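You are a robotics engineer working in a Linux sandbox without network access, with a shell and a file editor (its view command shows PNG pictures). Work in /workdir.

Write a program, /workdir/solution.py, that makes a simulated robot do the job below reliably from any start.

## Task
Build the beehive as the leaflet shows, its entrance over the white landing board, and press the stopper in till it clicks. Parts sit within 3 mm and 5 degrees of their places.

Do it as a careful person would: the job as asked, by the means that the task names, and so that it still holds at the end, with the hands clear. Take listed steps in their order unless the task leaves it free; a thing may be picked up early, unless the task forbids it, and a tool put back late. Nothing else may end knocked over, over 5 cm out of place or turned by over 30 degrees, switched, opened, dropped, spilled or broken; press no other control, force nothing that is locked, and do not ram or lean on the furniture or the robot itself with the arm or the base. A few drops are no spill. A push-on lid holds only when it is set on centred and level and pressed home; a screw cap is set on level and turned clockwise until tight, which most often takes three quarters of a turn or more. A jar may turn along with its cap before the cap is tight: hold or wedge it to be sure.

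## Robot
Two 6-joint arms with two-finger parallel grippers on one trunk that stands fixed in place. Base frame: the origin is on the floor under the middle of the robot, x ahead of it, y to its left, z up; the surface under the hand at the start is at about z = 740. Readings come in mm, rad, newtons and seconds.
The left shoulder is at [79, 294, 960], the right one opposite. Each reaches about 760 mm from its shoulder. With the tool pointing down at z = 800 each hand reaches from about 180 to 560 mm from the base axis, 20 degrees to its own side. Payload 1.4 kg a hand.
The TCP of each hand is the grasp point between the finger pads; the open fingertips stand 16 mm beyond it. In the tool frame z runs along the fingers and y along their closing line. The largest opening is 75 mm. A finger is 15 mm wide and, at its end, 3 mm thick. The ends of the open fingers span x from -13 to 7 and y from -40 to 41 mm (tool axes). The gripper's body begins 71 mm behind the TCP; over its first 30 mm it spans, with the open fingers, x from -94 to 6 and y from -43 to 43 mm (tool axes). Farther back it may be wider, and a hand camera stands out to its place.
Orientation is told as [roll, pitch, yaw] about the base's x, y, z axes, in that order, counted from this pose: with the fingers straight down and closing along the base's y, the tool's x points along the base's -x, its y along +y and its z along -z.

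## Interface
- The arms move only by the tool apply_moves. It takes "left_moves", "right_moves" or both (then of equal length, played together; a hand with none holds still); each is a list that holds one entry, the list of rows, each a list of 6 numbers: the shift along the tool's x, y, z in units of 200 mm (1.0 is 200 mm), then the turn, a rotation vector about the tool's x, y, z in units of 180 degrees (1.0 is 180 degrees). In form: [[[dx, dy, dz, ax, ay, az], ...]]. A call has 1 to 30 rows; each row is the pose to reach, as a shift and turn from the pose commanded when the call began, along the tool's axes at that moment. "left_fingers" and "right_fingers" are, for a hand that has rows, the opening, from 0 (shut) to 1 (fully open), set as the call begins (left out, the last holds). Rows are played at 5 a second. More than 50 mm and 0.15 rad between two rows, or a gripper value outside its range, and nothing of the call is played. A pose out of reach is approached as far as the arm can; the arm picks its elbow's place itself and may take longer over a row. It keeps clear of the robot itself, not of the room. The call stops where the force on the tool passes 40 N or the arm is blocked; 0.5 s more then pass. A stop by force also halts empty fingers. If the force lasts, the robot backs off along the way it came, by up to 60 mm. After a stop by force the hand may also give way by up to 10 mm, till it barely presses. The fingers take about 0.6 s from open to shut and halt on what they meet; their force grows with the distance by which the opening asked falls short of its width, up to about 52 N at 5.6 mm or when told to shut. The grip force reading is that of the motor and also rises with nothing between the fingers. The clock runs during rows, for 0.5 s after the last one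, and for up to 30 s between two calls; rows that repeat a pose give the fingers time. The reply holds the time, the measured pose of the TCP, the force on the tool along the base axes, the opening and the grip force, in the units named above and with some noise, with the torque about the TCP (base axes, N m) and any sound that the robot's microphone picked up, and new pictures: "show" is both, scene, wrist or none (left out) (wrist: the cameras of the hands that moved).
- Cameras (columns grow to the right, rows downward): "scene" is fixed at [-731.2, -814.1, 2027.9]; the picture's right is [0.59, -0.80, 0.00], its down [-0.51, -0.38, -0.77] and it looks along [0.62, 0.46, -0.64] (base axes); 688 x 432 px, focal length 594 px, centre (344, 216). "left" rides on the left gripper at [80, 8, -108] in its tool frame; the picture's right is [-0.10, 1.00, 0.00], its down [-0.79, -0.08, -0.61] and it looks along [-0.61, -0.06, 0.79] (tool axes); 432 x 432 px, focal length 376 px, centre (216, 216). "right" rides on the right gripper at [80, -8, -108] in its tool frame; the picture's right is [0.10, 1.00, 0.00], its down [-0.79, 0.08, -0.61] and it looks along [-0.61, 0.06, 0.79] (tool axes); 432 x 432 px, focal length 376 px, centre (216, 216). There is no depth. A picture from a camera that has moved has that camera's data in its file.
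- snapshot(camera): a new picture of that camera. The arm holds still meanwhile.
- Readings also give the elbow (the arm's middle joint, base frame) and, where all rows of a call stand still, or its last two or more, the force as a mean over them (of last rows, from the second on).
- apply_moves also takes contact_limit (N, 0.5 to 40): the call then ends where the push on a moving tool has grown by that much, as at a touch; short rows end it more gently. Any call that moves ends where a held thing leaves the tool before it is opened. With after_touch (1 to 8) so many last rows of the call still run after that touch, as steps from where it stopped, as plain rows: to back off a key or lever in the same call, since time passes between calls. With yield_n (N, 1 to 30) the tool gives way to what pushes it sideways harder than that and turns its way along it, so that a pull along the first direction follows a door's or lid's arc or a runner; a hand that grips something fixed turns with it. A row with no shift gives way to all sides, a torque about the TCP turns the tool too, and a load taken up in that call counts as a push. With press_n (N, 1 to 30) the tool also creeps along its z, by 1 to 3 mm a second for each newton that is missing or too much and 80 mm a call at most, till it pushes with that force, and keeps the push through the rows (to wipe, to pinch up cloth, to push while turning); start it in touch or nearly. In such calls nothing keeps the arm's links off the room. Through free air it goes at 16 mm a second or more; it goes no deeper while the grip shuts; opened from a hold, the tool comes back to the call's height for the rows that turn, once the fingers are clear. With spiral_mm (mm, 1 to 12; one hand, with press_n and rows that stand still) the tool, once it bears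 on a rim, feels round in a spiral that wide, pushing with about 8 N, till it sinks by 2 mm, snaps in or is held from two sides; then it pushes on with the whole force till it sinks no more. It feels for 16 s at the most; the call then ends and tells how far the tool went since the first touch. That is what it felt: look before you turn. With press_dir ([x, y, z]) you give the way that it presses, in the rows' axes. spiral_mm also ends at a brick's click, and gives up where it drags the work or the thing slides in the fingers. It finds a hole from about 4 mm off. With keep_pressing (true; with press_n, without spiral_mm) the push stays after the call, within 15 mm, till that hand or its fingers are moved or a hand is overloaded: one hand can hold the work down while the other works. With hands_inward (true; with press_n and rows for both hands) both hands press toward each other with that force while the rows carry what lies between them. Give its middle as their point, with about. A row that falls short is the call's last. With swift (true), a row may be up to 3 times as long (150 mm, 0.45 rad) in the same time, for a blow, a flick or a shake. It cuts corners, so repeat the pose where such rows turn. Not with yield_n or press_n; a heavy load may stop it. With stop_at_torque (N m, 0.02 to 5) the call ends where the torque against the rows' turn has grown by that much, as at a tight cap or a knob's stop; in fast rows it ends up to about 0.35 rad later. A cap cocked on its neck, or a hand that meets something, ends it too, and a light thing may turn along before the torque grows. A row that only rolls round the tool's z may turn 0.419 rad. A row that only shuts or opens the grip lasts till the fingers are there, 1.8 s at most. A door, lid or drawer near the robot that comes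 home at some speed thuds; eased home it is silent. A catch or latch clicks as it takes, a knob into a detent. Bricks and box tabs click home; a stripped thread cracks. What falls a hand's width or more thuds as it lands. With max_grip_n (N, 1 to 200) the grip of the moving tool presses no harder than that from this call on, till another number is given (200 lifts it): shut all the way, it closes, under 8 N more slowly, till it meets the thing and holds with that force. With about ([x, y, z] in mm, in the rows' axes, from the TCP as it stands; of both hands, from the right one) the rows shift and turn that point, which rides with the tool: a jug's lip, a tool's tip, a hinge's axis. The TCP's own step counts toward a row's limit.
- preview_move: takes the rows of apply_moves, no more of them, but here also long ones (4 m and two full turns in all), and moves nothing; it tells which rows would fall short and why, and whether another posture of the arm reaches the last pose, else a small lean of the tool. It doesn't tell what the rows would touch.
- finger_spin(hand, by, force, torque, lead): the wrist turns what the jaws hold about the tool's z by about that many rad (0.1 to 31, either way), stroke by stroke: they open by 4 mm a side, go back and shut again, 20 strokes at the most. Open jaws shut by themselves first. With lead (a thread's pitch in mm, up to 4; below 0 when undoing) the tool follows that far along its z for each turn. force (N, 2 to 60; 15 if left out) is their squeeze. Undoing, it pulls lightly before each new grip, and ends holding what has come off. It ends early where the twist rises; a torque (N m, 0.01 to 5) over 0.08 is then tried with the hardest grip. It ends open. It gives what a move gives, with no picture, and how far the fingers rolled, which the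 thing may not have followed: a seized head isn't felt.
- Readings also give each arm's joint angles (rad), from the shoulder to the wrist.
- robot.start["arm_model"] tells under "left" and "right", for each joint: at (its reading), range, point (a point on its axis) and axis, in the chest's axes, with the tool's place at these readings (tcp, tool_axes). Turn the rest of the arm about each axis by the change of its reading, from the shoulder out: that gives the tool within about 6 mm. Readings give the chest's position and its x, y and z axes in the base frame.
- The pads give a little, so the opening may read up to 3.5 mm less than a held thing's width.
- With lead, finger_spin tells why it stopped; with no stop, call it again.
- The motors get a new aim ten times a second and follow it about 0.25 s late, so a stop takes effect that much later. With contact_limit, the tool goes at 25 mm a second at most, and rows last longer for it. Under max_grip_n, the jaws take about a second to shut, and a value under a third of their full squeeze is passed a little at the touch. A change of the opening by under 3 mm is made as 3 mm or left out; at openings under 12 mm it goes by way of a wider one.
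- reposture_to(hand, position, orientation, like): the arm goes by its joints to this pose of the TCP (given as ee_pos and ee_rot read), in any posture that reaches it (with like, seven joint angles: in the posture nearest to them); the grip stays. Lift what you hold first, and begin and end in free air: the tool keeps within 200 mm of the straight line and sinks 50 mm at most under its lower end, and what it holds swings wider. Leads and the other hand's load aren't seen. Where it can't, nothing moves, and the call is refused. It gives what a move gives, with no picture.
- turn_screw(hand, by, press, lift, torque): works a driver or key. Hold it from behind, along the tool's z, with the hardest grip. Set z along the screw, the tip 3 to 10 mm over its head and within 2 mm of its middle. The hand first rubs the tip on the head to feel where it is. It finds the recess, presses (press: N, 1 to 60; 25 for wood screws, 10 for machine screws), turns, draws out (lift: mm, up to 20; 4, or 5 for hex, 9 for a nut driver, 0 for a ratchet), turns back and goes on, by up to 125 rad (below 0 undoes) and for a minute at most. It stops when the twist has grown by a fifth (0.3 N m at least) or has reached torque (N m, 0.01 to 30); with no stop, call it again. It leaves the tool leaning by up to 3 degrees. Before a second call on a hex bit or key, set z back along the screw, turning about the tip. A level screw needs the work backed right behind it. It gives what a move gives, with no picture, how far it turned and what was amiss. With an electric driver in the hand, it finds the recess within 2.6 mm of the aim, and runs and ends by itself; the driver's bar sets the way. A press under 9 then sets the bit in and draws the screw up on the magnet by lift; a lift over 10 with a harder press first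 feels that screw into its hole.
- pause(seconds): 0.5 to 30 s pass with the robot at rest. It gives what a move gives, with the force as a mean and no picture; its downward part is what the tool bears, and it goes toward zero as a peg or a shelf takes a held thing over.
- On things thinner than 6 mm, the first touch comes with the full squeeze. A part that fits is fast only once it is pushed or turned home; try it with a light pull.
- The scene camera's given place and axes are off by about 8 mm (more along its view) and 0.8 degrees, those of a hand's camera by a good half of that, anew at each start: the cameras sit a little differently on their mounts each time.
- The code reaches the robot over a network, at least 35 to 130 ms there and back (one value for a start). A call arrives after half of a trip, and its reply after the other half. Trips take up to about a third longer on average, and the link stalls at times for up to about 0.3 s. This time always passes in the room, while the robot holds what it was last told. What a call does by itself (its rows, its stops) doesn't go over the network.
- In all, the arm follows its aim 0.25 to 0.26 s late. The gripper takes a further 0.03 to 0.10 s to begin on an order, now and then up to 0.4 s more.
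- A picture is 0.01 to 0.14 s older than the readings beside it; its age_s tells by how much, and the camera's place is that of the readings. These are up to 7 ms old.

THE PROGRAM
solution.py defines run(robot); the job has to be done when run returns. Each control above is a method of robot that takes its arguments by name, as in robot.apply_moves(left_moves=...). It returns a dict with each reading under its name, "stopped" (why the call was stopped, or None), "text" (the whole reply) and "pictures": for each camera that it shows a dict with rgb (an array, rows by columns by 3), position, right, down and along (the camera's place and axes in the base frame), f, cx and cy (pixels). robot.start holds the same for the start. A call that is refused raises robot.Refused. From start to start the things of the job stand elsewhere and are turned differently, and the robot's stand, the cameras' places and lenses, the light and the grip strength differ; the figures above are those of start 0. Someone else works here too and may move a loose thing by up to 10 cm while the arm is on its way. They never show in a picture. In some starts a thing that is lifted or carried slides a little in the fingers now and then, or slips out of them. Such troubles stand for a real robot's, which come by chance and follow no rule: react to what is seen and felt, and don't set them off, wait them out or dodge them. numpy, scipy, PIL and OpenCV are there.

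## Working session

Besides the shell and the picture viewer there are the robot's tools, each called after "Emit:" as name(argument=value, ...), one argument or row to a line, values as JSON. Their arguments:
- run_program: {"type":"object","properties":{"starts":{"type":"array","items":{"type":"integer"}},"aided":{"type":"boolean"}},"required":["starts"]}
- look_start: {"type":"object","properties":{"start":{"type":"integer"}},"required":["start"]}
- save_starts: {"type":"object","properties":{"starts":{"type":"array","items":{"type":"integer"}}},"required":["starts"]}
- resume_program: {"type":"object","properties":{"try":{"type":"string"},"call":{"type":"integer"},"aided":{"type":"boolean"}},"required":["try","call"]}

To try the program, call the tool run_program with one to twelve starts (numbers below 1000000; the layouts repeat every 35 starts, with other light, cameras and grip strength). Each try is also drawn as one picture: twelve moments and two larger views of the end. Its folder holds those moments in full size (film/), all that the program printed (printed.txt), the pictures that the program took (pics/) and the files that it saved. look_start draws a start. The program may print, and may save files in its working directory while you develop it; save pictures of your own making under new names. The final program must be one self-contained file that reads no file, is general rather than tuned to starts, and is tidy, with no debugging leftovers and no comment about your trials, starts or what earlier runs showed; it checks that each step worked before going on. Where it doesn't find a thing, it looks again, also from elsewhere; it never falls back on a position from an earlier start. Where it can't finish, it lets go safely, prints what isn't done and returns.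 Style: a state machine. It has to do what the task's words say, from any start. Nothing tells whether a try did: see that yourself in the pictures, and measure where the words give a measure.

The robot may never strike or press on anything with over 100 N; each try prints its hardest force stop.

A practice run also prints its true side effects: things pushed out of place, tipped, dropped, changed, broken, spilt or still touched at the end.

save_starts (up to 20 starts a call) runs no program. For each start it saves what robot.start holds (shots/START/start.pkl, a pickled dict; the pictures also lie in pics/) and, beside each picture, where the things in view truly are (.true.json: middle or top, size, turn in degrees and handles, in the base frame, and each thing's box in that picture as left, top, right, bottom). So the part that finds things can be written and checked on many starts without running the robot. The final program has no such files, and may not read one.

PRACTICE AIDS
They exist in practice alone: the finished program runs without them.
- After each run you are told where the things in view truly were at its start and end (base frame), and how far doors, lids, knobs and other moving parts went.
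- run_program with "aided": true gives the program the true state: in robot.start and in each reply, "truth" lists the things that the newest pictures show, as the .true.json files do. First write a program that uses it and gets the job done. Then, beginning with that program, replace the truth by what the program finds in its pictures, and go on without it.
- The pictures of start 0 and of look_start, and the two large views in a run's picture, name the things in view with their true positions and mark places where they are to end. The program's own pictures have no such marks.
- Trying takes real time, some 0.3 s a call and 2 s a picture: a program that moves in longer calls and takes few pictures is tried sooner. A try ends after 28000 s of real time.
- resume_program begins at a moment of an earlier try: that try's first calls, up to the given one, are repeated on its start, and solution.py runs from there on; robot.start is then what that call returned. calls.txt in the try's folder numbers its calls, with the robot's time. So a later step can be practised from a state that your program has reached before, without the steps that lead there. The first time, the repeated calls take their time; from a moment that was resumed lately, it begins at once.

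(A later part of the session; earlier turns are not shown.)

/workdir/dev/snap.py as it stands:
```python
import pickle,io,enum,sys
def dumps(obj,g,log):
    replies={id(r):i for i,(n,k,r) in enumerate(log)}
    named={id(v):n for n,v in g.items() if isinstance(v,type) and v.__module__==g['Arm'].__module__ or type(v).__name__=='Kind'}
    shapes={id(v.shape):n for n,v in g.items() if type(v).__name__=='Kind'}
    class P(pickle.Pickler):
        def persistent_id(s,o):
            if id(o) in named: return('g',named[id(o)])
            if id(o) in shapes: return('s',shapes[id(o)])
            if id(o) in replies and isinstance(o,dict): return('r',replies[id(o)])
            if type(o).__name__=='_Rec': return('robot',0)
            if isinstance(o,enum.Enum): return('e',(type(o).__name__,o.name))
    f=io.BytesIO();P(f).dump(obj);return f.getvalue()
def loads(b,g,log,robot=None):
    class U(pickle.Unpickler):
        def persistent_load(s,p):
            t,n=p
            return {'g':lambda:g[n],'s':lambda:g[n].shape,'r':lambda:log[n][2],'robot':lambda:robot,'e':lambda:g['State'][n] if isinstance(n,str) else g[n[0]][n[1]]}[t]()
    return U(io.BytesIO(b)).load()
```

Emit:
run_program(
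  starts=[51,86,42,19],
  aided=true,
)

```text
start 51: the program ran to its end; ended at 578 s after 242 calls; force stops 2, the hardest at 40 N; side effects: none; picture: runs/051_start51/film.png
truly, at the start (base frame, mm): hive floor middle [340.0, 120.0, 759.0], turned -90.0 degrees; yellow nest box middle [242.0, 315.0, 770.0], turned -73.0 degrees; entrance spout middle [293.0, -2.0, 753.0], turned -168.0 degrees; brood divider middle [243.0, -217.0, 752.0], turned -23.0 degrees; green brood box middle [487.0, 345.0, 770.0], turned 15.0 degrees; blue honey box middle [390.0, 578.0, 763.0], turned -24.0 degrees; feeder cup middle [203.0, -88.0, 753.0], turned 12.0 degrees; feeder cup middle [487.0, -237.0, 753.0], turned -138.0 degrees; red hive roof middle [491.0, -73.0, 758.0], turned -94.0 degrees; vent stopper middle [662.0, -171.0, 753.0], turned -3.0 degrees; stopper holder middle [370.0, -295.0, 748.0], turned -90.0 degrees; leaflet middle [698.0, 108.0, 873.0], turned -88.0 degrees
truly, at the end (base frame, mm): hive floor middle [341.0, 127.0, 759.0], turned -91.0 degrees; yellow nest box middle [356.0, 127.0, 798.0], turned -91.0 degrees; entrance spout middle [284.0, 129.0, 791.0], turned -91.0 degrees; green brood box middle [355.0, 127.0, 848.0], turned -91.0 degrees; red hive roof middle [355.0, 126.0, 922.0], turned -91.0 degrees; vent stopper middle [355.0, 126.0, 924.0], turned 44.0 degrees; stopper holder middle [370.0, -295.0, 748.0], turned -90.0 degrees
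FINISH #240 t=574 
real 1661 cpu 66 sim 577.5 calls 243 pics 122

start 86: the program ran to its end; ended at 584 s after 248 calls; force stops 1, the hardest at 40 N; side effects: none; picture: runs/051_start86/film.png
truly, at the start (base frame, mm): hive floor middle [340.0, 120.0, 759.0], turned -90.0 degrees; yellow nest box middle [242.0, 315.0, 770.0], turned -73.0 degrees; entrance spout middle [293.0, -2.0, 753.0], turned -168.0 degrees; brood divider middle [243.0, -217.0, 752.0], turned -23.0 degrees; green brood box middle [487.0, 345.0, 770.0], turned 15.0 degrees; blue honey box middle [390.0, 578.0, 763.0], turned -24.0 degrees; feeder cup middle [203.0, -88.0, 753.0], turned 12.0 degrees; feeder cup middle [487.0, -237.0, 753.0], turned -138.0 degrees; red hive roof middle [491.0, -73.0, 758.0], turned -94.0 degrees; vent stopper middle [662.0, -171.0, 753.0], turned -3.0 degrees; stopper holder middle [370.0, -295.0, 748.0], turned -90.0 degrees
truly, at the end (base frame, mm): hive floor middle [340.0, 120.0, 759.0], turned -90.0 degrees; yellow nest box middle [355.0, 120.0, 798.0], turned -90.0 degrees; entrance spout middle [283.0, 120.0, 791.0], turned -90.0 degrees; green brood box middle [355.0, 120.0, 848.0], turned -90.0 degrees; blue honey box middle [354.0, 121.0, 891.0], turned -90.0 degrees; red hive roof middle [354.0, 120.0, 922.0], turned -90.0 degrees; vent stopper middle [354.0, 120.0, 924.0], turned 48.0 degrees; stopper holder middle [370.0, -295.0, 748.0], turned -90.0 degrees
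FINISH #246 t=580 
real 1653 cpu 63 sim 583.6 calls 249 pics 126

start 42: the program ran to its end; ended at 665 s after 278 calls; force stops 0; side effects: none; picture: runs/051_start42/film.png
truly, at the start (base frame, mm): hive floor middle [359.0, 60.0, 759.0], turned -80.0 degrees; yellow nest box middle [231.0, 260.0, 770.0], turned -86.0 degrees; entrance spout middle [307.0, -179.0, 753.0], turned -6.0 degrees; brood divider middle [225.0, -306.0, 752.0], turned 164.0 degrees; green brood box middle [442.0, 288.0, 770.0], turned -104.0 degrees; blue honey box middle [443.0, 513.0, 763.0], turned 7.0 degrees; feeder cup middle [326.0, -99.0, 753.0], turned 82.0 degrees; feeder cup middle [521.0, -402.0, 753.0], turned -29.0 degrees; red hive roof middle [474.0, -135.0, 758.0], turned -92.0 degrees; vent stopper middle [321.0, -401.0, 753.0], turned 93.0 degrees; stopper holder middle [370.0, -345.0, 748.0], turned -90.0 degrees; leaflet middle [682.0, 139.0, 873.0], turned -85.0 degrees
truly, at the end (base frame, mm): hive floor middle [359.0, 60.0, 759.0], turned -80.0 degrees; yellow nest box middle [375.0, 63.0, 798.0], turned -80.0 degrees; entrance spout middle [304.0, 50.0, 791.0], turned -80.0 degrees; green brood box middle [375.0, 62.0, 848.0], turned -80.0 degrees; blue honey box middle [374.0, 63.0, 891.0], turned -80.0 degrees; red hive roof middle [374.0, 62.0, 922.0], turned -80.0 degrees; vent stopper middle [374.0, 62.0, 924.0], turned -136.0 degrees; stopper holder middle [370.0, -345.0, 748.0], turned -90.0 degrees
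FINISH #276 t=661 
real 1869 cpu 60 sim 665.3 calls 279 pics 130

start 19: the program ran to its end; ended at 611 s after 258 calls; force stops 0; side effects: none; picture: runs/051_start19/film.png
truly, at the start (base frame, mm): hive floor middle [371.0, 63.0, 759.0], turned 98.0 degrees; yellow nest box middle [289.0, 287.0, 770.0], turned -102.0 degrees; entrance spout middle [318.0, -98.0, 753.0], turned 74.0 degrees; brood divider middle [263.0, -254.0, 752.0], turned 4.0 degrees; green brood box middle [465.0, 270.0, 770.0], turned -90.0 degrees; blue honey box middle [327.0, 523.0, 763.0], turned 83.0 degrees; feeder cup middle [617.0, -280.0, 753.0], turned 68.0 degrees; feeder cup middle [220.0, -136.0, 753.0], turned 53.0 degrees; red hive roof middle [443.0, -163.0, 758.0], turned -93.0 degrees; stopper holder middle [370.0, -345.0, 748.0], turned -90.0 degrees; leaflet middle [670.0, 81.0, 873.0], turned -95.0 degrees
truly, at the end (base frame, mm): hive floor middle [371.0, 63.0, 759.0], turned 98.0 degrees; yellow nest box middle [356.0, 61.0, 798.0], turned 98.0 degrees; green brood box middle [355.0, 60.0, 848.0], turned -82.0 degrees; blue honey box middle [355.0, 60.0, 891.0], turned -82.0 degrees; red hive roof middle [355.0, 60.0, 922.0], turned -82.0 degrees; vent stopper middle [355.0, 60.0, 924.0], turned 109.0 degrees; stopper holder middle [370.0, -345.0, 748.0], turned -90.0 degrees
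FINISH #256 t=607 
real 1796 cpu 58 sim 610.7 calls 259 pics 129
```

```bash
cd /workdir; for s in 51 86 42 19; do echo "== $s"; grep -E "NOTE|ELSEWHERE|PARK|FIND|LOST|INJECT|DRAW|SQUARE|Not done|pinched|TOW" runs/051_start$s/out.txt | cut -c1-200; done
```

```text
== 51
   ELSEWHERE call 24 entrance spout [279.0, 1.0, 753.0] -172.0 0 was [[293.0, -2.0, 753.0]]
   ELSEWHERE call 25 entrance spout [270.0, 9.0, 753.0] -169.0 0 was [[279.0, 1.0, 753.0]]
   NOTE call 25 stopped in row 12 (right hand): the force on the tool passed its limit at 40 N (the readings are from after the stop); 
   ELSEWHERE call 26 entrance spout [242.0, 32.0, 753.0] 139.0 0 was [[270.0, 9.0, 753.0]]
   NOTE call 26 stopped in row 3 (right hand): the force on the tool passed its limit at 40 N (the readings are from after the stop); 
   ELSEWHERE call 27 hive floor [341.0, 127.0, 759.0] -91.0 0 was [[340.0, 120.0, 759.0]]
   ELSEWHERE call 27 entrance spout [240.0, 36.0, 753.0] 144.0 0 was [[242.0, 32.0, 753.0]]
   ELSEWHERE call 28 entrance spout [220.0, 43.0, 753.0] 114.0 0 was [[240.0, 36.0, 753.0]]
INJECT plate entrance spout [294.3  -1.4 753. ] -> 178 [([220.0, 43.0, 753.0], 114.0, 0)]
   ELSEWHERE call 33 feeder cup [190.0, -90.0, 754.0] 14.0 0 was [[203.0, -90.0, 754.0]]
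INJECT plate feeder cup [203.5 -88.9 753.5] -> 190 [([190.0, -88.0, 753.0], 14.0, 0), ([487.0, -237.0, 753.0], -138.0, 0)]
FIND #159 t=387 
DRAW #160 t=390 
  pinched 27.0 [-0.  -0.2  1.4  0.2  0.1  0. ]
FIND #169 t=411 
   NOTE call 237 heard: snap
== 86
   NOTE call 24 stopped in row 1 (right hand): the force on the tool passed its limit at 40 N (the readings are from after the stop); 
INJECT plate entrance spout [294.8  -1.7 752.9] -> 180 [([291.0, 1.0, 753.0], -172.0, 0)]
   ELSEWHERE call 34 feeder cup [169.0, -90.0, 755.0] 13.0 1 was [[203.0, -86.0, 754.0]]
INJECT plate feeder cup [204.3 -88.3 753.5] -> 172 [([170.0, -86.0, 753.0], 15.0, 0), ([487.0, -237.0, 753.0], -138.0, 0)]
   ELSEWHERE call 149 feeder cup [548.0, -191.0, 753.0] -138.0 0 was [[170.0, -86.0, 753.0]]
FIND #166 t=396 
DRAW #168 t=402 
  pinched 26.9 [ 2.1 -3.3 -1.6  0.5 -0.   0.3]
   NOTE call 243 heard: snap
== 42
   ELSEWHERE call 23 entrance spout [172.0, -182.0, 754.0] 3.0 0 was [[304.0, -180.0, 753.0]]
INJECT plate entrance spout [ 309.2 -178.8  752.9] -> 180 [([173.0, -181.0, 753.0], 3.0, 0)]
   ELSEWHERE call 31 feeder cup [172.0, -102.0, 754.0] 80.0 0 was [[326.0, -98.0, 754.0]]
INJECT plate feeder cup [328.9 -97.3 753.5] -> 177 [([174.0, -99.0, 753.0], 79.0, 0), ([521.0, -402.0, 753.0], -29.0, 0)]
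   ELSEWHERE call 39 vent stopper [176.0, -400.0, 753.0] 93.0 1 was [[321.0, -401.0, 753.0]]
INJECT plate vent stopper [ 323.9 -400.4  753.1] -> 180 [([178.0, -401.0, 753.0], 93.0, 0)]
FIND #67 t=170 
DRAW #68 t=172 
  pinched 39.1 [ 0.1  0.7 -0.2 -0.2 -0.1  0. ]
   ELSEWHERE call 77 entrance spout [247.0, -180.0, 754.0] 3.0 1 was [[173.0, -181.0, 754.0]]
PARK #132 t=324 
FIND #139 t=340 
FIND #188 t=456 
DRAW #189 t=458 
  pinched 27.4 [ 1.3 -0.8  2.5  0.   0.1  0. ]
DRAW #236 t=571 
  pinched 25.5 [ 2.   1.2  1.1 -0.1  0.2 -0.1]
   ELSEWHERE call 244 vent stopper [252.0, -402.0, 756.0] 93.0 1 was [[178.0, -399.0, 753.0]]
   NOTE call 273 heard: snap
== 19
   ELSEWHERE call 24 entrance spout [322.0, -101.0, 753.0] 91.0 0 was [[318.0, -98.0, 753.0]]
   ELSEWHERE call 25 entrance spout [178.0, -100.0, 753.0] 90.0 12 was [[322.0, -101.0, 753.0]]
   ELSEWHERE call 25 feeder cup [216.0, -141.0, 753.0] 62.0 0 was [[220.0, -136.0, 753.0]]
   ELSEWHERE call 25 red hive roof [435.0, -159.0, 758.0] -92.0 0 was [[443.0, -161.0, 758.0]]
   ELSEWHERE call 27 feeder cup [216.0, -147.0, 753.0] 63.0 0 was [[216.0, -141.0, 753.0]]
INJECT plate entrance spout [320.1 -96.7 752.9] -> 170 [([182.0, -100.0, 753.0], 90.0, 0)]
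   ELSEWHERE call 35 feeder cup [181.0, -153.0, 754.0] 63.0 1 was [[215.0, -147.0, 754.0]]
INJECT plate feeder cup [ 216.7 -145.1  753.6] -> 187 [([617.0, -280.0, 753.0], 68.0, 0), ([180.0, -153.0, 753.0], 64.0, 0)]
DRAW #61 t=154 
  pinched 26.0 [ 0.7 -0.7  0.2  0.1 -0.1  0.2]
   ELSEWHERE call 68 entrance spout [252.0, -100.0, 756.0] 90.0 0 was [[182.0, -100.0, 753.0]]
PARK #116 t=284 
FIND #123 t=301 
FIND #161 t=392 
FIND #181 t=436 
DRAW #182 t=439 
  pinched 27.6 [-0.4 -1.   2.2  0.1  0.1  0.1]
   NOTE call 253 heard: snap
```

```bash
cd /workdir; grep -B12 -A14 "^PARK" runs/051_start42/out.txt | cut -c1-180; echo ======; grep -B12 -A14 "^PARK" runs/051_start19/out.txt | cut -c1-180
```

```text
  check ['S'] [-1.  -0.5  1.2 -0.3 -0.1  0.2] | true [-1.2 -0.8  0.5] yaw 0 tilt 0
301 s: the brood divider is in its place.
CHOOSE #122 t=301 
  plan cost 3.1 left tilt 0 hold 3 to seat
APPROACH #122 t=301 green brood box
  seen SEEN [-0. -0. -0. -0. -0.  0.]
  seen SEEN [-0. -0. -0. -0. -0.  0.]
GRASP #129 t=316 
  off grip SEEN [-0.4  1.   0.6  0.2 -0.   0. ]
  in hand SEEN 19.8 [-0.7 -0.1 -0.1 -0.4 -0.1  0.1]
CARRY #131 t=319 
  carried True [-25.  -43.3  15. ] SEEN ['H', 'A'] [-0. -0.  0.  0. -0.  0.]
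PARK #132 t=324 
CARRY #132 t=324 
ALIGN #133 t=329 
  align  S None [ 1.6  0.3  7.4 -0.  -0.  -0.1] +- [2.5 2.6 0.6] 
INSERT #135 t=333 
RELEASE #136 t=336 
CHOOSE #139 t=340 
FIND #139 t=340 
CHOOSE #140 t=343 
  plan cost 3.7 left tilt 0 hold 1 to seat
APPROACH #140 t=343 green brood box
  seen SEEN [-0.   0.1  0.  -0.   0.   0. ]
  seen SEEN [-0.1  0.1  0.  -0.   0.   0. ]
GRASP #145 t=353 
  off grip SEEN [-1.8  0.3  0.1 -0.2 -0.  -0.2]
======
  check ['S'] [ 0.6  0.   1.2  0.5 -0.  -0.2] | true [ 1.  -0.1  0.5] yaw 0 tilt 0
260 s: the brood divider is in its place.
CHOOSE #106 t=260 
  plan cost 3.2 left tilt 0 hold 3 to seat
APPROACH #106 t=260 green brood box
  seen SEEN [-0.2  0.1 -0.  -0.  -0.   0. ]
  seen SEEN [-0.3  0.1 -0.  -0.  -0.  -0. ]
GRASP #113 t=274 
  off grip SEEN [ 0.   0.8  0.5  0.2 -0.1 -0.2]
  in hand SEEN 20.0 [-0.6 -0.1  0.3  0.   0.1  0.1]
CARRY #115 t=278 
  carried True [-25.  -43.3  15. ] SEEN ['H', 'A'] [-0. -0.  0. -0.  0.  0.]
PARK #116 t=284 
CARRY #116 t=284 
ALIGN #117 t=290 
  align  S None [-0.6 -1.7  6.4 -0.5 -0.1  0.1] +- [2.4 2.6 0.7] 
INSERT #119 t=294 
RELEASE #120 t=296 
CHOOSE #123 t=301 
FIND #123 t=301 
CHOOSE #124 t=305 
  plan cost 3.8 left tilt 0 hold 1 to seat
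APPROACH #124 t=305 green brood box
  seen SEEN [ 0.  -0.2  0.   0.   0.   0. ]
  seen SEEN [ 0.2 -0.4  0.   0.   0.   0. ]
GRASP #129 t=314 
  off grip SEEN [-0.6  0.  -0.1 -0.2  0.   0. ]
```

```bash
cd /workdir; grep -l "^PARK" runs/04*/out.txt runs/05*/out.txt | while read f; do echo "$f: $(grep -B1 '^PARK' $f | grep -v PARK | grep -v '^--' | cut -c1-110 | tr '\n' '|')"; done; cd dev; python3 t_look.py 051_start42 131 2>&1 | tail -20; cat src/f_scene.py
```

```text
runs/040_start4/out.txt:   allows margin 0.77 room -5.8|
runs/041_start24/out.txt:   carried True [0. 0. 0.] SEEN ['H', 'H', 'H', 'H', 'A'] [ 0. -0. -0.  0.  0.  0.]|
runs/041_start60/out.txt:   mouth [ 1.6 -3.8  8.3 -0.4 -0.2  0.2] | true [ 2.  -4.   8.5] yaw 0 tilt 0|
runs/041_start9/out.txt:   carried True [50.  0. 15.] SEEN ['A', 'A'] [ 0.  0.  0.  0.  0. -0.]|  carried True [-50.   86.6  15. ] SEEN ['H', 'A'] [ 0. -0.  0. -0.  0. -0.]|
runs/042_start16/out.txt:   mouth [ 1.   3.7  8.4  0.2 -0.1 -0.1] | true [1.  5.  8.5] yaw 0 tilt 1|  carried True [0. 0. 0.] SEEN ['H', 'H', 'H', 'H', 'G'] [ 0. -0. -0.  0.  0. -0.]|
runs/042_start44/out.txt:   carried True [50.  0. 15.] SEEN ['A', 'A'] [-0.  0.  0. -0. -0.  0.]|
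runs/042_start51/out.txt:   carried True [0. 0. 0.] SEEN ['H', 'H', 'H', 'H', 'G'] [ 0. -0. -0.  0.  0. -0.]|
runs/042_start86/out.txt:   mouth [ 2.   4.5  8.6  0.6 -0.4 -0.1] | true [2.  6.  8.5] yaw 0 tilt 1|
runs/043_start24/out.txt:   carried True [-86.6 -50.   15. ] SEEN ['H', 'A'] [-0. -0.  0.  0.  0.  0.]|
runs/043_start45/out.txt:   mouth [-1.4 -3.2  7.6 -0.3  0.1 -0.2] | true [-2.3 -3.9  8.5] yaw 0 tilt 0|  mouth [-1.2 -4.   8.  -0.2  0.3 -0. ] | true [-2.3 -4.8  8.5] yaw 0 tilt 1|  carried True [-25.  -43.3  15. ] SEEN ['H', 'A'] [-0. -0.  0. -0.  0.  0.]|
runs/043_start65/out.txt:   carried False [-25.  -43.3  15. ] SEEN ['H', 'H'] [ 0. -0.  0.  0. -0. -0.]|  mouth [ 1.9 -0.  10.4 -0.3 -0.8  0.6] | true [71.8 13.4 11. ] yaw 5 tilt 4|  mouth [-0.3 -2.1 13.8 -0.2 -0.1 -0.2] | true [68.2 10.8 15. ] yaw 4 tilt 1|  mouth [ 0.1 -2.6 14.  -0.2  0.1 -0.1] | true [68.8 12.9 15. ] yaw 4 tilt 1|  mouth [-2.  -1.4 13.3  0.1  0.8 -0.3] | true [67.8 12.8 14. ] yaw 4 tilt 1|
runs/043_start66/out.txt:   carried True [50.  0. 15.] SEEN ['H', 'A'] [ 0. -0.  0.  0.  0.  0.]|
runs/044_start94/out.txt:   mouth [ 1.9  0.2  3.5  0.6 -0.6  0. ] | true [-1.   0.   1.1] yaw -74 tilt 0|
runs/051_start19/out.txt:   carried True [-25.  -43.3  15. ] SEEN ['H', 'A'] [-0. -0.  0. -0.  0.  0.]|
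runs/051_start42/out.txt:   carried True [-25.  -43.3  15. ] SEEN ['H', 'A'] [-0. -0.  0.  0. -0.  0.]|
131 {'brood': 'SEEN'}

# ---------------------------------------------------------------- the scene

ON_TABLE = np.array([15, 15, 0.15, 0.001, 0.001, 0.15])
ANYHOW = np.array([15, 15, 12, 0.12, 0.12, 0.15])
FIT_FREEDOM = np.diag(np.square([1, 1, 1, 0.015, 0.015, 0.015]))
GOOD_FIT, SURPRISE = 0.5, 30.0
# How a part may slide between the pads: steps of the tool's frame there.
SLIDE_SPREAD = np.array([3, 0.2, 4, 0.005, 0.12, 0.005])
SLIDES = np.array([(x, 0, z, 0, pitch, 0) for x in range(-8, 9) for z in range(-5, 13)
                   for pitch in rad(np.arange(-24, 25, 1.5))])
# How the spout may hang in its hole, nose down: so far out, and rolled. The poses are in the nest box's frame.
HANG_STEPS = np.array(list(itertools.product(np.arange(0, 15, 0.5), rad(np.arange(-21, 22, 3)))))
HANGS = np.array([shift([0, -70, 23.2]) @ turn(X, 1.08 / (SPOUT.depth - out)) @ turn(Y, roll)
                  @ shift([0, -0.8 - out, -13]) for out, roll in HANG_STEPS])
HANG_PLAY = np.array([0.5, 1.0, 0.3, 0.008, 0.04, 0.02])


def least_share(distance, vague):
    """How much of a thing's outline has to be in view to measure it."""
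    return max(0.4 * vague, min((distance - 200) / 300, 0.6))


def peaks(ranks, places):
    """The numbers of the five best trials that lie a unit or more apart."""
    for _ in range(5):
        best = ranks.argmax()
        ranks = ranks * (norm(places - places[best], axis=1) >= 1)
        yield best


class Verdict(enum.Enum):
    """What a picture tells of a thing."""
    SEEN = enum.auto()
    HIDDEN = enum.auto()        # too little of it is in view
    AMISS = enum.auto()         # the little that is in view doesn't fit
    GONE = enum.auto()


class Thing(Body):
    """A thing of the scene. It lies on the table, rides in a hand or sits in the hive."""

    def __init__(self, belief, kind):
        super().__init__(belief, None, np.eye(4), np.zeros(6))
        self.kind, self.shape = kind, kind.shape
        self.known = self.seated = self.fallen = False
        self.votes = np.zeros(4)

    def toppled(self):
        return self.kind.core is not None and lean(self.pose) > 0.6

    def tucked_away(self):
        """Whether it lies so close by the robot's base plate that its usual grips are hard to reach."""
        return TRUNK.distance(self.shape.middle(self.pose)[None])[0] < 45

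    def spins(self):
        """The turns about its way in that leave it looking the same. The spout is rolled only to right it."""
        if self.kind.entry[Z]:
            return turn(Z, np.linspace(0, 2 * np.pi, self.kind.turns or 24, endpoint=False))
        core = shift(self.kind.core)
        return core @ turn(Y, np.arange(4 if self.toppled() else 1) * np.pi / 2) @ inv(core)

    def facing_known(self):
        """Whether its marks have told its quarter turns apart."""
        return not self.kind.spots or self.votes[0] - self.votes[1::self.kind.turns].max() > 1.2


class View(Picture):
    """The newest picture of an arm's camera, with the state of the arm at that moment."""

    def __init__(self, arm):
        super().__init__(arm.reply["pictures"][arm.side])
        self.arm, self.camera = arm, arm.camera
        self.motors, self.sense, self.opening = arm.motors, arm.sense, arm.opening
        self.verdicts = {}

    def recall(self):
        self.arm.sense = self.sense
        self.arm.arrive(self.motors)

    def before(self, pose):
        return inv(self.camera.pose) @ pose

    def on_level(self, pixels, height):
        """Where the rays through pixels meet a level plane."""
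        pose = self.camera.pose
        rays = self.rays(pixels) @ pose[:3, :3].T
        return pose[:3, 3] + rays * (height - pose[Z, 3]) / np.minimum(rays[..., Z:], -0.01)

    def agreement(self, shape, pose, paint, free):
        """How much more of its paint lies on a shape than round it."""
        cover = self.silhouette(shape.hulls, pose)
        inner, outer = cover * free, (cv2.dilate(cover, np.ones((15, 15))) - cv2.dilate(cover, np.ones((5, 5)))) * free
        return (paint * inner).sum() / (inner.sum() + 20) - (paint * outer).sum() / (outer.sum() + 20)


class Scene:
    """What is known of the things on the table, kept up to date from the hands' pictures."""

    def __init__(self, robot):
        self.belief = Belief()
        self.arms = [Arm(robot, side, self.belief) for side in ("left", "right")]
        self.things = [Thing(self.belief, kind) for kind in (
            FLOOR, NEST, BROOD, HONEY, ROOF, LEAFLET, JAR, JAR, HOLDER, DIVIDER, SPOUT, CUP, CUP, STOPPER)]
        self.floor, self.large, self.leaflet, self.small = (
            self.things[0], self.things[:5], self.things[5], self.things[6:])
        self.floor.seated = True
        self.table_tint = {}
        self.footprints = np.zeros((0, 3))

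    def known(self):
        return [thing for thing in self.things if thing.known or thing.parent is not WORLD]

    def hive(self):
        return [thing for thing in self.things if thing.seated]

    def top(self):
        """The uppermost large part of the hive so far."""
        return [thing for thing in self.large if thing.seated][-1]

    def inland(self, places):
        """How far places lie within the part of the table on which things were found standing."""
        return np.minimum(places - self.footprints.min(0), self.footprints.max(0) - places)[:, :2].min(1)

    def other(self, arm):
        return self.arms[arm is self.arms[0]]

    def calibrate(self, arm, views):
        """Learn the table's colour in an arm's camera, and where the fingertips lie before it."""
        self.table_tint[arm] = np.median([view.tint[:150] for view in views], axis=(0, 1, 2))
        for sides in ((-1, 1), (0,)):
            alike = [view for view in views if (view.opening > 30) == (len(sides) == 2)]
            half = np.mean([view.opening for view in alike]) / 2 + FINGERTIP[Y]
            tips = np.array([(FINGERTIP[X], side * half, FINGERTIP[Z]) for side in sides])
            pixels, pose = find_fingertips(alike, len(sides)), inv(arm.camera.local)
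            miss = (pixels - alike[0].project(carry(pose, tips))).ravel()
            slope = alike[0].slopes(pose, np.repeat(tips, 2, axis=0), np.tile(np.eye(2), (len(sides), 1)))
            doubt = slope @ self.belief.doubt(arm.camera, arm) @ slope.T + 4 * np.eye(len(miss))
            if miss @ np.linalg.solve(doubt, miss) < SURPRISE:
                self.belief.absorb(arm.camera, arm, pose, slope.T @ slope / 2, slope.T @ miss / 2)

    def observe(self, arm, wanted=()):
        """Study the picture that an arm has just taken, and search it for the wanted things."""
        view = View(arm)
        self.mask_hands(view)
        things = [thing for thing in self.things if thing is not self.leaflet and (thing.known or thing in wanted)]
        self.study(view, things)
        return view

    def mask_hands(self, view):
        other = self.other(view.arm)
        view.block(hand_solids(view.opening), inv(view.camera.local), 4)
        centres, radii = arm_spheres(other.frames)
        view.block([centre + cuboid([-radius] * 3, [radius] * 3) for centre, radius in zip(centres, radii)],
                   view.before(np.eye(4)), 2)
        view.block(hand_solids(other.opening), view.before(other.pose), 6)

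    def occluders(self, view, thing, but=()):
        poses = [(other.shape, view.before(other.pose)) for other in self.known() if other not in (thing, *but)]
        return ([(shape, pose) for shape, pose in poses if norm(pose[:2, 3]) < pose[Z, 3] + 2 * shape.radius()]
                + [(TRUNK, view.before(np.eye(4)))])

    def uncovered(self, view, thing, but=()):
        """The pixels that no hand and no other known thing covers."""
        cover = np.float32(view.blocked)
        for shape, pose in self.occluders(view, thing, but):
            cover += view.silhouette(shape.solids(), pose)
        return cv2.dilate(cover, np.ones((3, 3))) == 0

    def study(self, view, things, strictness=0.0):
        """Update things from a view, and note in the view what it tells of each."""
        DEBUG > 1 and print('view', view.arm.side, view.arm.pose[:3, 3].round())
        def telling_first(thing):
            minor = thing in self.small and thing.parent is not view.arm
            return not thing.known, minor, norm(view.before(thing.pose)[:3, 3])

        for thing in sorted(things, key=telling_first):
            if view.verdicts.get(thing) is Verdict.SEEN:
                continue
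            verdict = self.track(view, thing) if thing in self.known() else Verdict.GONE
            missing = verdict is Verdict.GONE or verdict is not Verdict.SEEN and not thing.known
            if missing and (thing is self.top() or thing.parent is WORLD and not thing.seated):
                thing.known = False
                verdict = Verdict.SEEN if self.discover(view, thing, strictness) else Verdict.GONE
            if verdict is Verdict.SEEN:
                thing.known = True
                self.tell_facing(view, thing)
            view.verdicts[thing] = verdict

    def track(self, view, thing):
        """Measure a thing near its expected pose."""
        shape, pose, others = thing.shape, view.before(thing.pose), self.occluders(view, thing)
        points = view.outline(shape, pose, others)[0]
        if len(points) < 14:
            return Verdict.HIDDEN
        if thing.parent is view.arm:
            return self.track_in_hand(view, thing, others)
        doubt = self.belief.doubt(view.camera, thing)
        slope = view.slopes(pose, np.repeat(points, 2, axis=0), np.tile(np.eye(2), (len(points), 1)))
        blur = np.sqrt(((slope @ doubt) * slope).sum(1).mean())
        share = len(points) / len(view.outline(shape, pose)[0])
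        distance = carry(pose, points)[:, Z].mean()
        vague = blur * distance / view.focal > 3
        if share < least_share(distance, vague):
            return Verdict.HIDDEN
        if thing.kind is SPOUT and isinstance(thing.parent, Thing) and not thing.seated:
            return self.track_in_hole(view, thing, others)
        sighting = Sighting(pose)
        if blur < 6 or not vague:
            sighting = view.fit(shape, pose, 4 * doubt + FIT_FREEDOM, others, 2 + 2 * blur)
        if sighting.quality < GOOD_FIT + 0.15:
            paint = view.paint(thing.kind.colour, self.table_tint[view.arm])
            offset, _ = view.match(shape, pose, int(min(20 + 3 * blur, 120)), paint)
            moved = doubt + np.diag(np.square(ON_TABLE * [1, 1, 1, 1, 1, 0])) / 9 * (not vague)
            start = view.shifted(pose, points.mean(0), moved, offset)
            second = view.fit(shape, start, 4 * doubt + 9 * FIT_FREEDOM, others)
            if (second.quality > sighting.quality + 0.08 and second.count > 0.6 * len(points)
                    and view.agreement(shape, second.pose, paint, self.uncovered(view, thing)) > 0.2):
                sighting = second
        DEBUG > 1 and print('   track', thing.kind.name, 'blur %.1f share %.2f q %.2f n %d' % (blur, share, sighting.quality, sighting.count), round(self.surprise(view, thing, sighting)) if sighting.count else '')
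        if sighting.quality < GOOD_FIT:
            return Verdict.GONE if share > 0.45 and sighting.quality < 0.4 else Verdict.AMISS
        if self.surprise(view, thing, sighting) > SURPRISE:
            if share < 0.2 or sighting.quality < GOOD_FIT + 0.15:
                return Verdict.AMISS
            if norm(carry(sighting.pose, points) - carry(pose, points), axis=1).mean() > 3:
                self.unsettle(thing)
        self.believe(view, thing, sighting)
        return Verdict.SEEN

    def track_in_hand(self, view, thing, others):
        """Measure a held part, which may have slid between the pads."""
        shape, pose, pads = thing.shape, view.before(thing.pose), view.arm.pose @ shift(PAD)
        self.belief.loosen(thing, SLIDE_SPREAD / 12, pads)
        doubt = 4 * self.belief.doubt(view.camera, thing) + FIT_FREEDOM
        sighting = view.fit(shape, pose, doubt, others, 3)
        slide = adjoint(inv(thing.pose) @ pads) * SLIDE_SPREAD
        trials = view.before(pads) @ shift(SLIDES[:, :3]) @ turn(Y, SLIDES[:, 4]) @ inv(pads) @ thing.pose
        sizes, needed = SLIDES / SLIDE_SPREAD, sighting.quality + 0.05
        for best in peaks(view.rank(shape, pose, trials) * (1 - 0.01 * (sizes ** 2).sum(1)), sizes / 0.6):
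            other = view.fit(shape, trials[best], doubt + slide @ slide.T, others, 2)
            if other.quality > needed and other.count > 0.6 * sighting.count:
                sighting, needed = other, other.quality
        DEBUG > 1 and print('   held', thing.kind.name, 'q %.2f n %d' % (sighting.quality, sighting.count), round(self.surprise(view, thing, sighting)) if sighting.count else '', as_step(inv(view.before(pads)) @ sighting.pose @ inv(thing.pose) @ pads) * D6)
        if sighting.quality < GOOD_FIT:
            return Verdict.AMISS
        if self.surprise(view, thing, sighting) > 12:
            self.belief.loosen(thing, SLIDE_SPREAD, pads)
        self.believe(view, thing, sighting)
        return Verdict.SEEN

    def track_in_hole(self, view, thing, others):
        """Measure the spout, which may have slid and rolled in its hole."""
        self.belief.restart(thing, thing.local, HANG_PLAY, thing.parent)
        doubt, trials = self.belief.doubt(view.camera, thing), view.before(thing.parent.pose) @ HANGS
        ranks = view.rank(thing.shape, view.before(thing.pose), trials)
        finds = [(view.fit(thing.shape, trials[k], doubt + FIT_FREEDOM / 9, others, 2), HANGS[k])
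                 for k in peaks(ranks, HANG_STEPS / (2, 0.15))]
        DEBUG > 1 and print('   hangs', [(HANG_STEPS[k] * (1, 57.3), round(f.quality, 2), f.count) for k, (f, _) in zip(peaks(view.rank(thing.shape, view.before(thing.pose), trials), HANG_STEPS / (2, 0.15)), finds)])
        sighting, hang = max(finds, key=lambda find: find[0].quality)
        if sighting.quality < GOOD_FIT + 0.1:
            return Verdict.GONE
        thing.local = hang
        self.believe(view, thing, sighting)
        return Verdict.SEEN

    def believe(self, view, thing, sighting):
        """Take in a sighting, the less the more it surprises."""
        trust = min(1, 12 / (self.surprise(view, thing, sighting) + 1))
        self.belief.absorb(view.camera, thing, sighting.pose, trust * sighting.info, trust * sighting.pull)

    def surprise(self, view, thing, sighting):
        """The squared distance, in standard deviations, between a sighting and what was expected."""
        prior = inv(self.belief.doubt(view.camera, thing) + 0.01 * FIT_FREEDOM)
        gap = as_step(inv(view.before(thing.pose)) @ sighting.pose)
        step = np.linalg.solve(prior + sighting.info, sighting.info @ gap + sighting.pull)
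        return step @ prior @ step + (step - gap) @ sighting.info @ (step - gap)

    def unsettle(self, thing):
        """Allow for a thing having moved since it was last seen."""
        if thing.parent is WORLD:
            self.belief.loosen(thing, [8, 8, 0, 0, 0, 0.1])
        else:
            self.belief.loosen(thing, [2, 2, 2, 0.04, 0.04, 0.04])
        if isinstance(thing.parent, Thing):
            self.unsettle(self.floor)

    def take(self, arm, thing, grip):
        """The fingers have shut on a thing: it rides with them, drawn flat between their pads."""
        self.belief.rehang(thing, arm)
        self.belief.loosen(thing, [1.0, 3.0, 1.0, 0.04, 0.02, 0.04], arm.pose @ shift(PAD))
        closing, pad = grip[:3, Y], grip[:3, 3]
        level = np.cross(closing, AXES[Z])
        slopes = np.array([np.r_[closing, np.cross(pad, closing)] / 0.6, np.r_[0, 0, 0, level] / 0.015,
                           np.r_[0, 0, 0, AXES[Z]] / 0.01 * bool(thing.kind.turns)])
        self.belief.absorb(arm, thing, inv(grip), slopes.T @ slopes, np.zeros(6))
        arm.load = thing

    def discover(self, view, thing, strictness):
        """Look for a thing anywhere in a view, beginning with the patches of its colour."""
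        root = self.floor if thing.seated else thing
        memory, finds = (root.local, self.belief.cov.copy()), []
        free = self.uncovered(view, thing, self.hive() if thing.seated or thing.fallen else ())
        paint = view.paint(thing.kind.colour, self.table_tint[view.arm]) * free
        _, _, stats, centres = cv2.connectedComponentsWithStats(np.uint8(cv2.GaussianBlur(paint, (0, 0), 2.5) > 0.3))
        patches = np.argsort(-stats[1:, cv2.CC_STAT_AREA])[:10] + 1
        for (stances, spread), patch in itertools.product(self.ways_to_lie(thing), patches):
            self.lay_down(view, thing, centres[patch], stances[0], spread * [1, 1, 1, 1, 1, 0])
            area = view.silhouette(thing.shape.hulls, view.before(thing.pose)).sum() + 1
            if not (in_work_area(thing.pose[:3, 3]) and 0.2 < stats[patch, cv2.CC_STAT_AREA] / area < 2.2):
                continue
            trials = self.likely_poses(view, thing, stances, paint, int(0.5 * area ** 0.5) + 4)
            closer = view.project(thing.shape.middle(trials[0][0]))
            if norm(closer - centres[patch]) > 10:
                self.lay_down(view, thing, closer, stances[0], spread * [1, 1, 1, 1, 1, 0])
                trials = trials[:2] + self.likely_poses(view, thing, stances, paint, int(0.2 * area ** 0.5) + 4)
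            for pose, stance in trials:
                merit, sighting = self.verify(view, thing, pose, stance, spread, paint, free, strictness)
                if merit:
                    finds.append((merit - 0.1 * (spread is ANYHOW), sighting, stance, spread))
        if not finds:
            root.local, self.belief.cov = memory
            return False
        _, sighting, stance, spread = max(finds, key=lambda find: find[0])
        self.lay_like(view, thing, sighting.pose, stance, spread)
        self.belief.absorb(view.camera, thing, sighting.pose, sighting.info, sighting.pull)
        if thing is root:
            thing.votes = np.zeros(4)
        if not thing.fallen:
            self.footprints = np.vstack([self.footprints, carry(thing.pose, thing.shape.points)])
        return True

    def ways_to_lie(self, thing):
        """Groups of poses about the vertical through the origin in which a thing may lie, each with its doubt."""
        kind = thing.kind

        def turned(level, stances, count):
            return np.array([lift(level) @ turn(Z, rad(10 * step)) @ stance
                             for stance in stances for step in range(count)])

        upright = turned(TABLE, [kind.stance(0)], 36 // kind.turns if kind.turns else 1)
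        if thing.seated and thing is not self.floor:
            return [(turned(thing.pose[Z, 3], [turn(Z, heading(thing.pose) - rad(40))], 9), ON_TABLE)]
        if not thing.fallen:
            return [(upright, ON_TABLE)]
        lowest = carry(thing.pose, thing.shape.points)[:, Z].min()
        levels = [(TABLE, ON_TABLE)] + [(lowest, ANYHOW)] * int(lowest > TABLE + 8)
        if kind.core is None:
            leaning = [kind.stance(0)] + [kind.stance(16, axis) for axis in rad(np.arange(0, 360, 45))]
            return [(upright, ON_TABLE)] + [(turned(level, leaning, len(upright)), ANYHOW) for level, _ in levels]
        return [(turned(level, [kind.stance(rest)], 36 if kind.turns or rest % 180 else 1), spread)
                for level, spread in levels for rest in kind.rests]

    def lay_down(self, view, thing, pixel, stance, spread):
        """Start a thing afresh in a stance, with its middle at a pixel; the hive goes with a seated one."""
        middle = thing.shape.middle(stance)
        pose, root = shift(view.on_level(pixel, middle[Z]) - middle) @ stance, self.floor if thing.seated else thing
        self.belief.restart(root, pose @ inv(thing.pose) @ root.pose, spread)

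    def lay_like(self, view, thing, seen, stance, spread):
        """Start a thing afresh in a stance, placed and turned like a pose before the camera."""
        self.lay_down(view, thing, view.project(thing.shape.middle(seen)),
                      turn(Z, heading(view.camera.pose @ seen @ inv(stance))) @ stance, spread)

    def likely_poses(self, view, thing, stances, paint, reach):
        """The few stances and distances in which a thing that lies in the first stance matches the picture best."""
        middle, trials = thing.shape.middle(), []
        pose, doubt = view.before(thing.pose), self.belief.doubt(view.camera, thing)
        step = 2 * (thing.pose[Z, :3] @ doubt[:3, :3] @ thing.pose[Z, :3]) ** 0.5
        for deeper in (-step, 0, step) if step * reach > pose[Z, 3] else (0,):
            placed = view.shifted(pose, middle, doubt, [0, 0, deeper])
            trials += [(*view.match(thing.shape, placed @ inv(stances[0]) @ stance, reach, paint), placed, stance)
                       for stance in stances]
        return [(view.shifted(placed, middle, doubt, offset) @ inv(stances[0]) @ stance, stance)
                for offset, _, placed, stance in sorted(trials, key=lambda trial: -trial[1])[:4 + len(trials) // 100]]

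    def verify(self, view, thing, pose, stance, spread, paint, free, strictness):
        """Fit a thing from a likely pose. Gives the merit of that find, 0 if it isn't the thing, and the fit."""
        shape = thing.shape
        self.lay_like(view, thing, pose, stance, spread)
        doubt, others = self.belief.doubt(view.camera, thing), self.occluders(view, thing)
        widest = 2.5 + view.silhouette(shape.hulls, pose).sum() ** 0.5 / 30
        sighting = view.fit(shape, pose, doubt, others, widest)
        for widest, needless in ((widest, 0.7), (widest, 0.6), (4, 1)):
            if 0.3 < sighting.quality < needless:
                sighting = view.fit(shape, sighting.pose, doubt, others, widest)
        share = sighting.count / (len(view.outline(shape, sighting.pose)[0]) + 1)
        agreement = view.agreement(shape, sighting.pose, paint, free)
        self.lay_like(view, thing, sighting.pose, stance, spread)
        DEBUG > 1 and print('     try', thing.kind.name, thing.pose[:3, 3].round(), 'lean %.0f' % np.degrees(lean(thing.pose)), 'q %.2f n %d share %.2f agree %.2f' % (sighting.quality, sighting.count, share, agreement), round(self.surprise(view, thing, sighting)) if sighting.count else '')
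        found = (sighting.quality > 0.58 + strictness and share > 0.5 + strictness and agreement > 0.25
                 and self.surprise(view, thing, sighting) < SURPRISE)
        return found * (sighting.quality + 0.3 * agreement + 0.4 * np.log(sighting.count + 1)), sighting

    def tell_facing(self, view, thing):
        """Weigh the quarter turns of a loose square thing by the marks in view."""
        if not thing.kind.spots or thing.parent is not WORLD or thing.seated and thing is not self.top():
            return
        others = self.occluders(view, thing)
        for quarter in range(4):
            pose = view.before(thing.pose @ turn(Z, quarter * np.pi / 2))
            for spot in thing.kind.spots:
                hidden = thing.shape.hides(inv(pose)[:3, 3], spot[1:], 0.5).any()
                if not hidden and view.shows(carry(pose, spot), others).all():
                    thing.votes[quarter] += view.stands_out(spot, pose)
        DEBUG > 1 and print('   votes', thing.kind.name, thing.votes)
        quarter = int(thing.votes.argmax())
        self.belief.reframe(thing, turn(Z, quarter * np.pi / 2))
        thing.votes = np.roll(thing.votes, -quarter)

    def find_leaflet(self, views):
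        """Find the line where the white sheet stands on the table, and then where it ends against the bare table."""
        rims, signs = [], []
        for view in views:
            view.recall()
            free, table = self.uncovered(view, self.leaflet), self.table_tint[view.arm]
            white = np.uint8(view.paint(LEAFLET.colour, table) * free > 0.5)
            white = cv2.morphologyEx(white, cv2.MORPH_OPEN, np.ones((3, 3)))
            rims += [view.on_level(rim[:, 0], TABLE)[:, :2]
                     for rim in cv2.findContours(white, cv2.RETR_EXTERNAL, cv2.CHAIN_APPROX_NONE)[0]
                     if cv2.contourArea(cv2.convexHull(rim)) > 4000]
            bare = free & (norm((view.tint - table)[..., :2], axis=-1) < 0.12)
            signs.append((view, view.before(np.eye(4)), np.float32(white) - bare))
        points = np.vstack(rims + [np.zeros((0, 2))])
        points = points[in_work_area(points)]
        if not len(points):
            return
        lines = []
        for yaw in rad(np.arange(-135, -45, 0.5)):
            across, behind = (points @ turn(Z, yaw)[:2, :2]).T
            for front in np.sort(behind)[len(behind) * np.arange(3, 60, 6) // 100]:
                foot = across[abs(behind - front) < 5]
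                ahead = (behind < front - 5) & (abs(across - np.median(foot)) < 250)
                lines.append((len(foot) - ahead.sum(), turn(Z, yaw) @ shift([np.median(foot), front, TABLE])))
        pose = max(lines, key=lambda line: line[0])[1] @ turn(X, -LEAFLET_LEAN)
        margin = np.array([[(x, 0, up) for x in range(-450, 451)] for up in range(6, 20, 3)])
        votes = sum(cv2.remap(sign, np.float32(view.project(carry(back @ pose, margin))), None, cv2.INTER_NEAREST)
                    for view, back, sign in signs).mean(0)
        fits = np.convolve(votes, np.ones(int(np.ptp(LEAFLET.shape.points[:, X]))), "same")
        self.belief.restart(self.leaflet, pose @ shift([margin[0, fits > fits.max() - 5, X].mean(), 0, 0]), np.zeros(6))
        self.leaflet.known = True

    def digest_survey(self, views):
        """Work through the survey's pictures: large things first, as they show the arms' errors best."""
        for arm in self.arms:
            self.calibrate(arm, [view for view in views if view.arm is arm])
        for view in views:
            view.recall()
            self.mask_hands(view)
        for things, strictness in ((self.large, 0.15), (self.large, 0.0), (self.small, 0.15), (self.small, 0.0)):
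            if things is self.small and not self.leaflet.known:
                self.find_leaflet(views)
            for view in views:
                view.recall()
                self.study(view, things, strictness)

DEBUG = False
```

```bash
cd /workdir/dev; sed -n 1,60p t_look.py; python3 t_look.py 051_start42 132 -z -d 2>&1 | tail -20
```

```text
"""t_look.py RUN call... [-z zoom] [-c x,y,size] [-d]: replay looks and draw"""
from env import *
import env,argparse
p=argparse.ArgumentParser();p.add_argument('run');p.add_argument('calls',type=int,nargs='+');p.add_argument('-z',type=float,default=1.4);p.add_argument('-c',default='0,0,432');p.add_argument('-d',action='store_true');p.add_argument('-n',type=int,default=3);p.add_argument('-r',action='store_true')
A=p.parse_args();x,y,w=map(int,A.c.split(','));ims=[];labs=[];env.DEBUG=2*A.d
for i in A.calls:
    i=max(j for k,j in rundata(A.run)[1] if k=='look' and j<=i)
    b,arm,a=snapshot(A.run,'look',i);v=View(arm);ver=b.scene.observe(arm,*a).verdicts;b.scene.mask_hands(v)
    print(i,{t.kind.name.split()[-2 if 'box' in t.kind.name else -1]:s.name for t,s in ver.items() if s.name!='HIDDEN'})
    im=draw(v,[] if A.r else [(t.shape,v.before(t.pose)) for t in b.scene.known()],z=A.z,mask=not A.r);z=A.z
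    ims.append(im[int(y*z):int(y*z)+int(w*z),int(x*z):int(x*z)+int(w*z)]);labs.append(str(i))
mont(ims,min(A.n,len(ims)),'m',labs)
usage: t_look.py [-h] [-z Z] [-c C] [-d] [-n N] [-r] run calls [calls ...]
t_look.py: error: argument -z: expected one argument
```

```bash
cd /workdir/dev; python3 t_look.py 051_start42 131 132 133 -z 1.5 -d 2>&1 | tail -30; grep -n "look" /workdir/runs/051_start42/calls.txt | head -2; sed -n 130,136p /workdir/runs/051_start42/calls.txt | cut -c1-150
```

```text
view left [458. 347. 815.]
   held green brood box q 0.91 n 58 1 [-0.85 -0.16 -0.1  -0.49 -0.23  0.24]
131 {'brood': 'SEEN'}
view left [339.  81. 920.]
   held green brood box q 0.89 n 59 2 [-0.35 -0.    0.36 -0.16 -0.29 -0.04]
   track yellow nest box blur 2.5 share 0.35 q 0.65 n 125 69
   track brood divider blur 2.5 share 0.40 q 0.27 n 70 2
132 {'brood': 'SEEN', 'nest': 'AMISS', 'divider': 'AMISS'}
view left [339.  81. 920.]
   held green brood box q 0.89 n 59 2 [-0.35 -0.    0.36 -0.16 -0.29 -0.04]
   track yellow nest box blur 2.5 share 0.35 q 0.65 n 125 69
   track brood divider blur 2.5 share 0.40 q 0.27 n 70 2
132 {'brood': 'SEEN', 'nest': 'AMISS', 'divider': 'AMISS'}
130 317.6 s apply_moves
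131 319.1 s apply_moves
132 324.4 s apply_moves
133 328.9 s apply_moves
134 330.3 s apply_moves
135 332.6 s apply_moves
136 335.5 s apply_moves
```

View /workdir/pics/m.png

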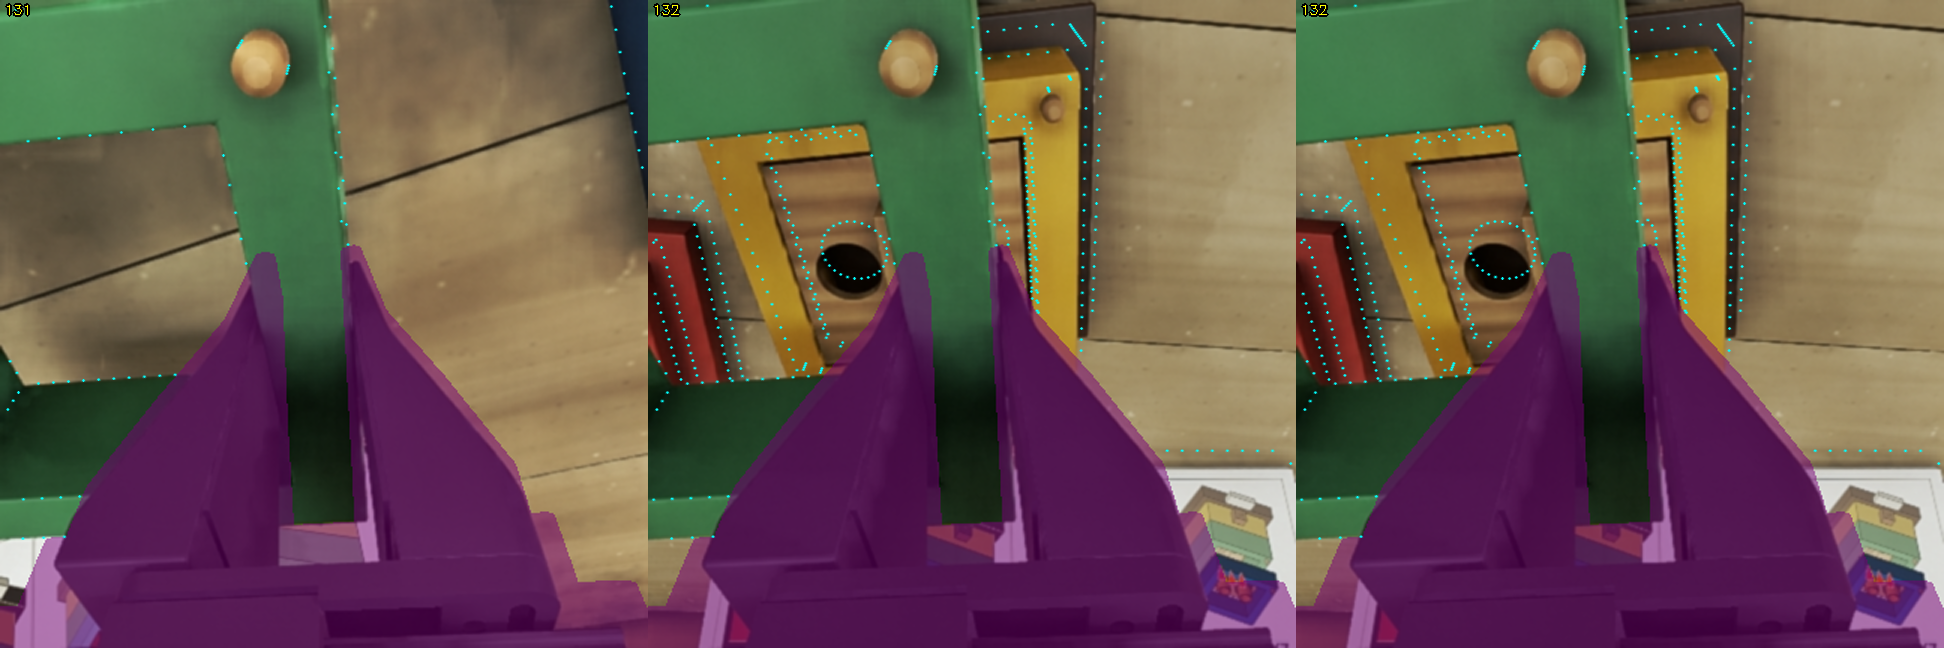

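```bash
cd /workdir; : > dev/inject.txt; python3 dev/clean.py; cp solution.py dev/sol_052.py; rm -rf dev/src_052; cp -r dev/src dev/src_052; wc -l solution.py; grep -n -E "DEBUG|TRACE|TRUTH|open\(|pickle|truth" solution.py; md5sum solution.py
```

```text
never read: ['align', 'approach', 'check', 'choose', 'draw', 'examine', 'finish', 'grasp', 'insert', 'lost', 'park', 'press', 'release', 'survey', 'tow']
2312 lines
2312 solution.py
92b6087bc813635b9e8cd6488a879e33  solution.py
```

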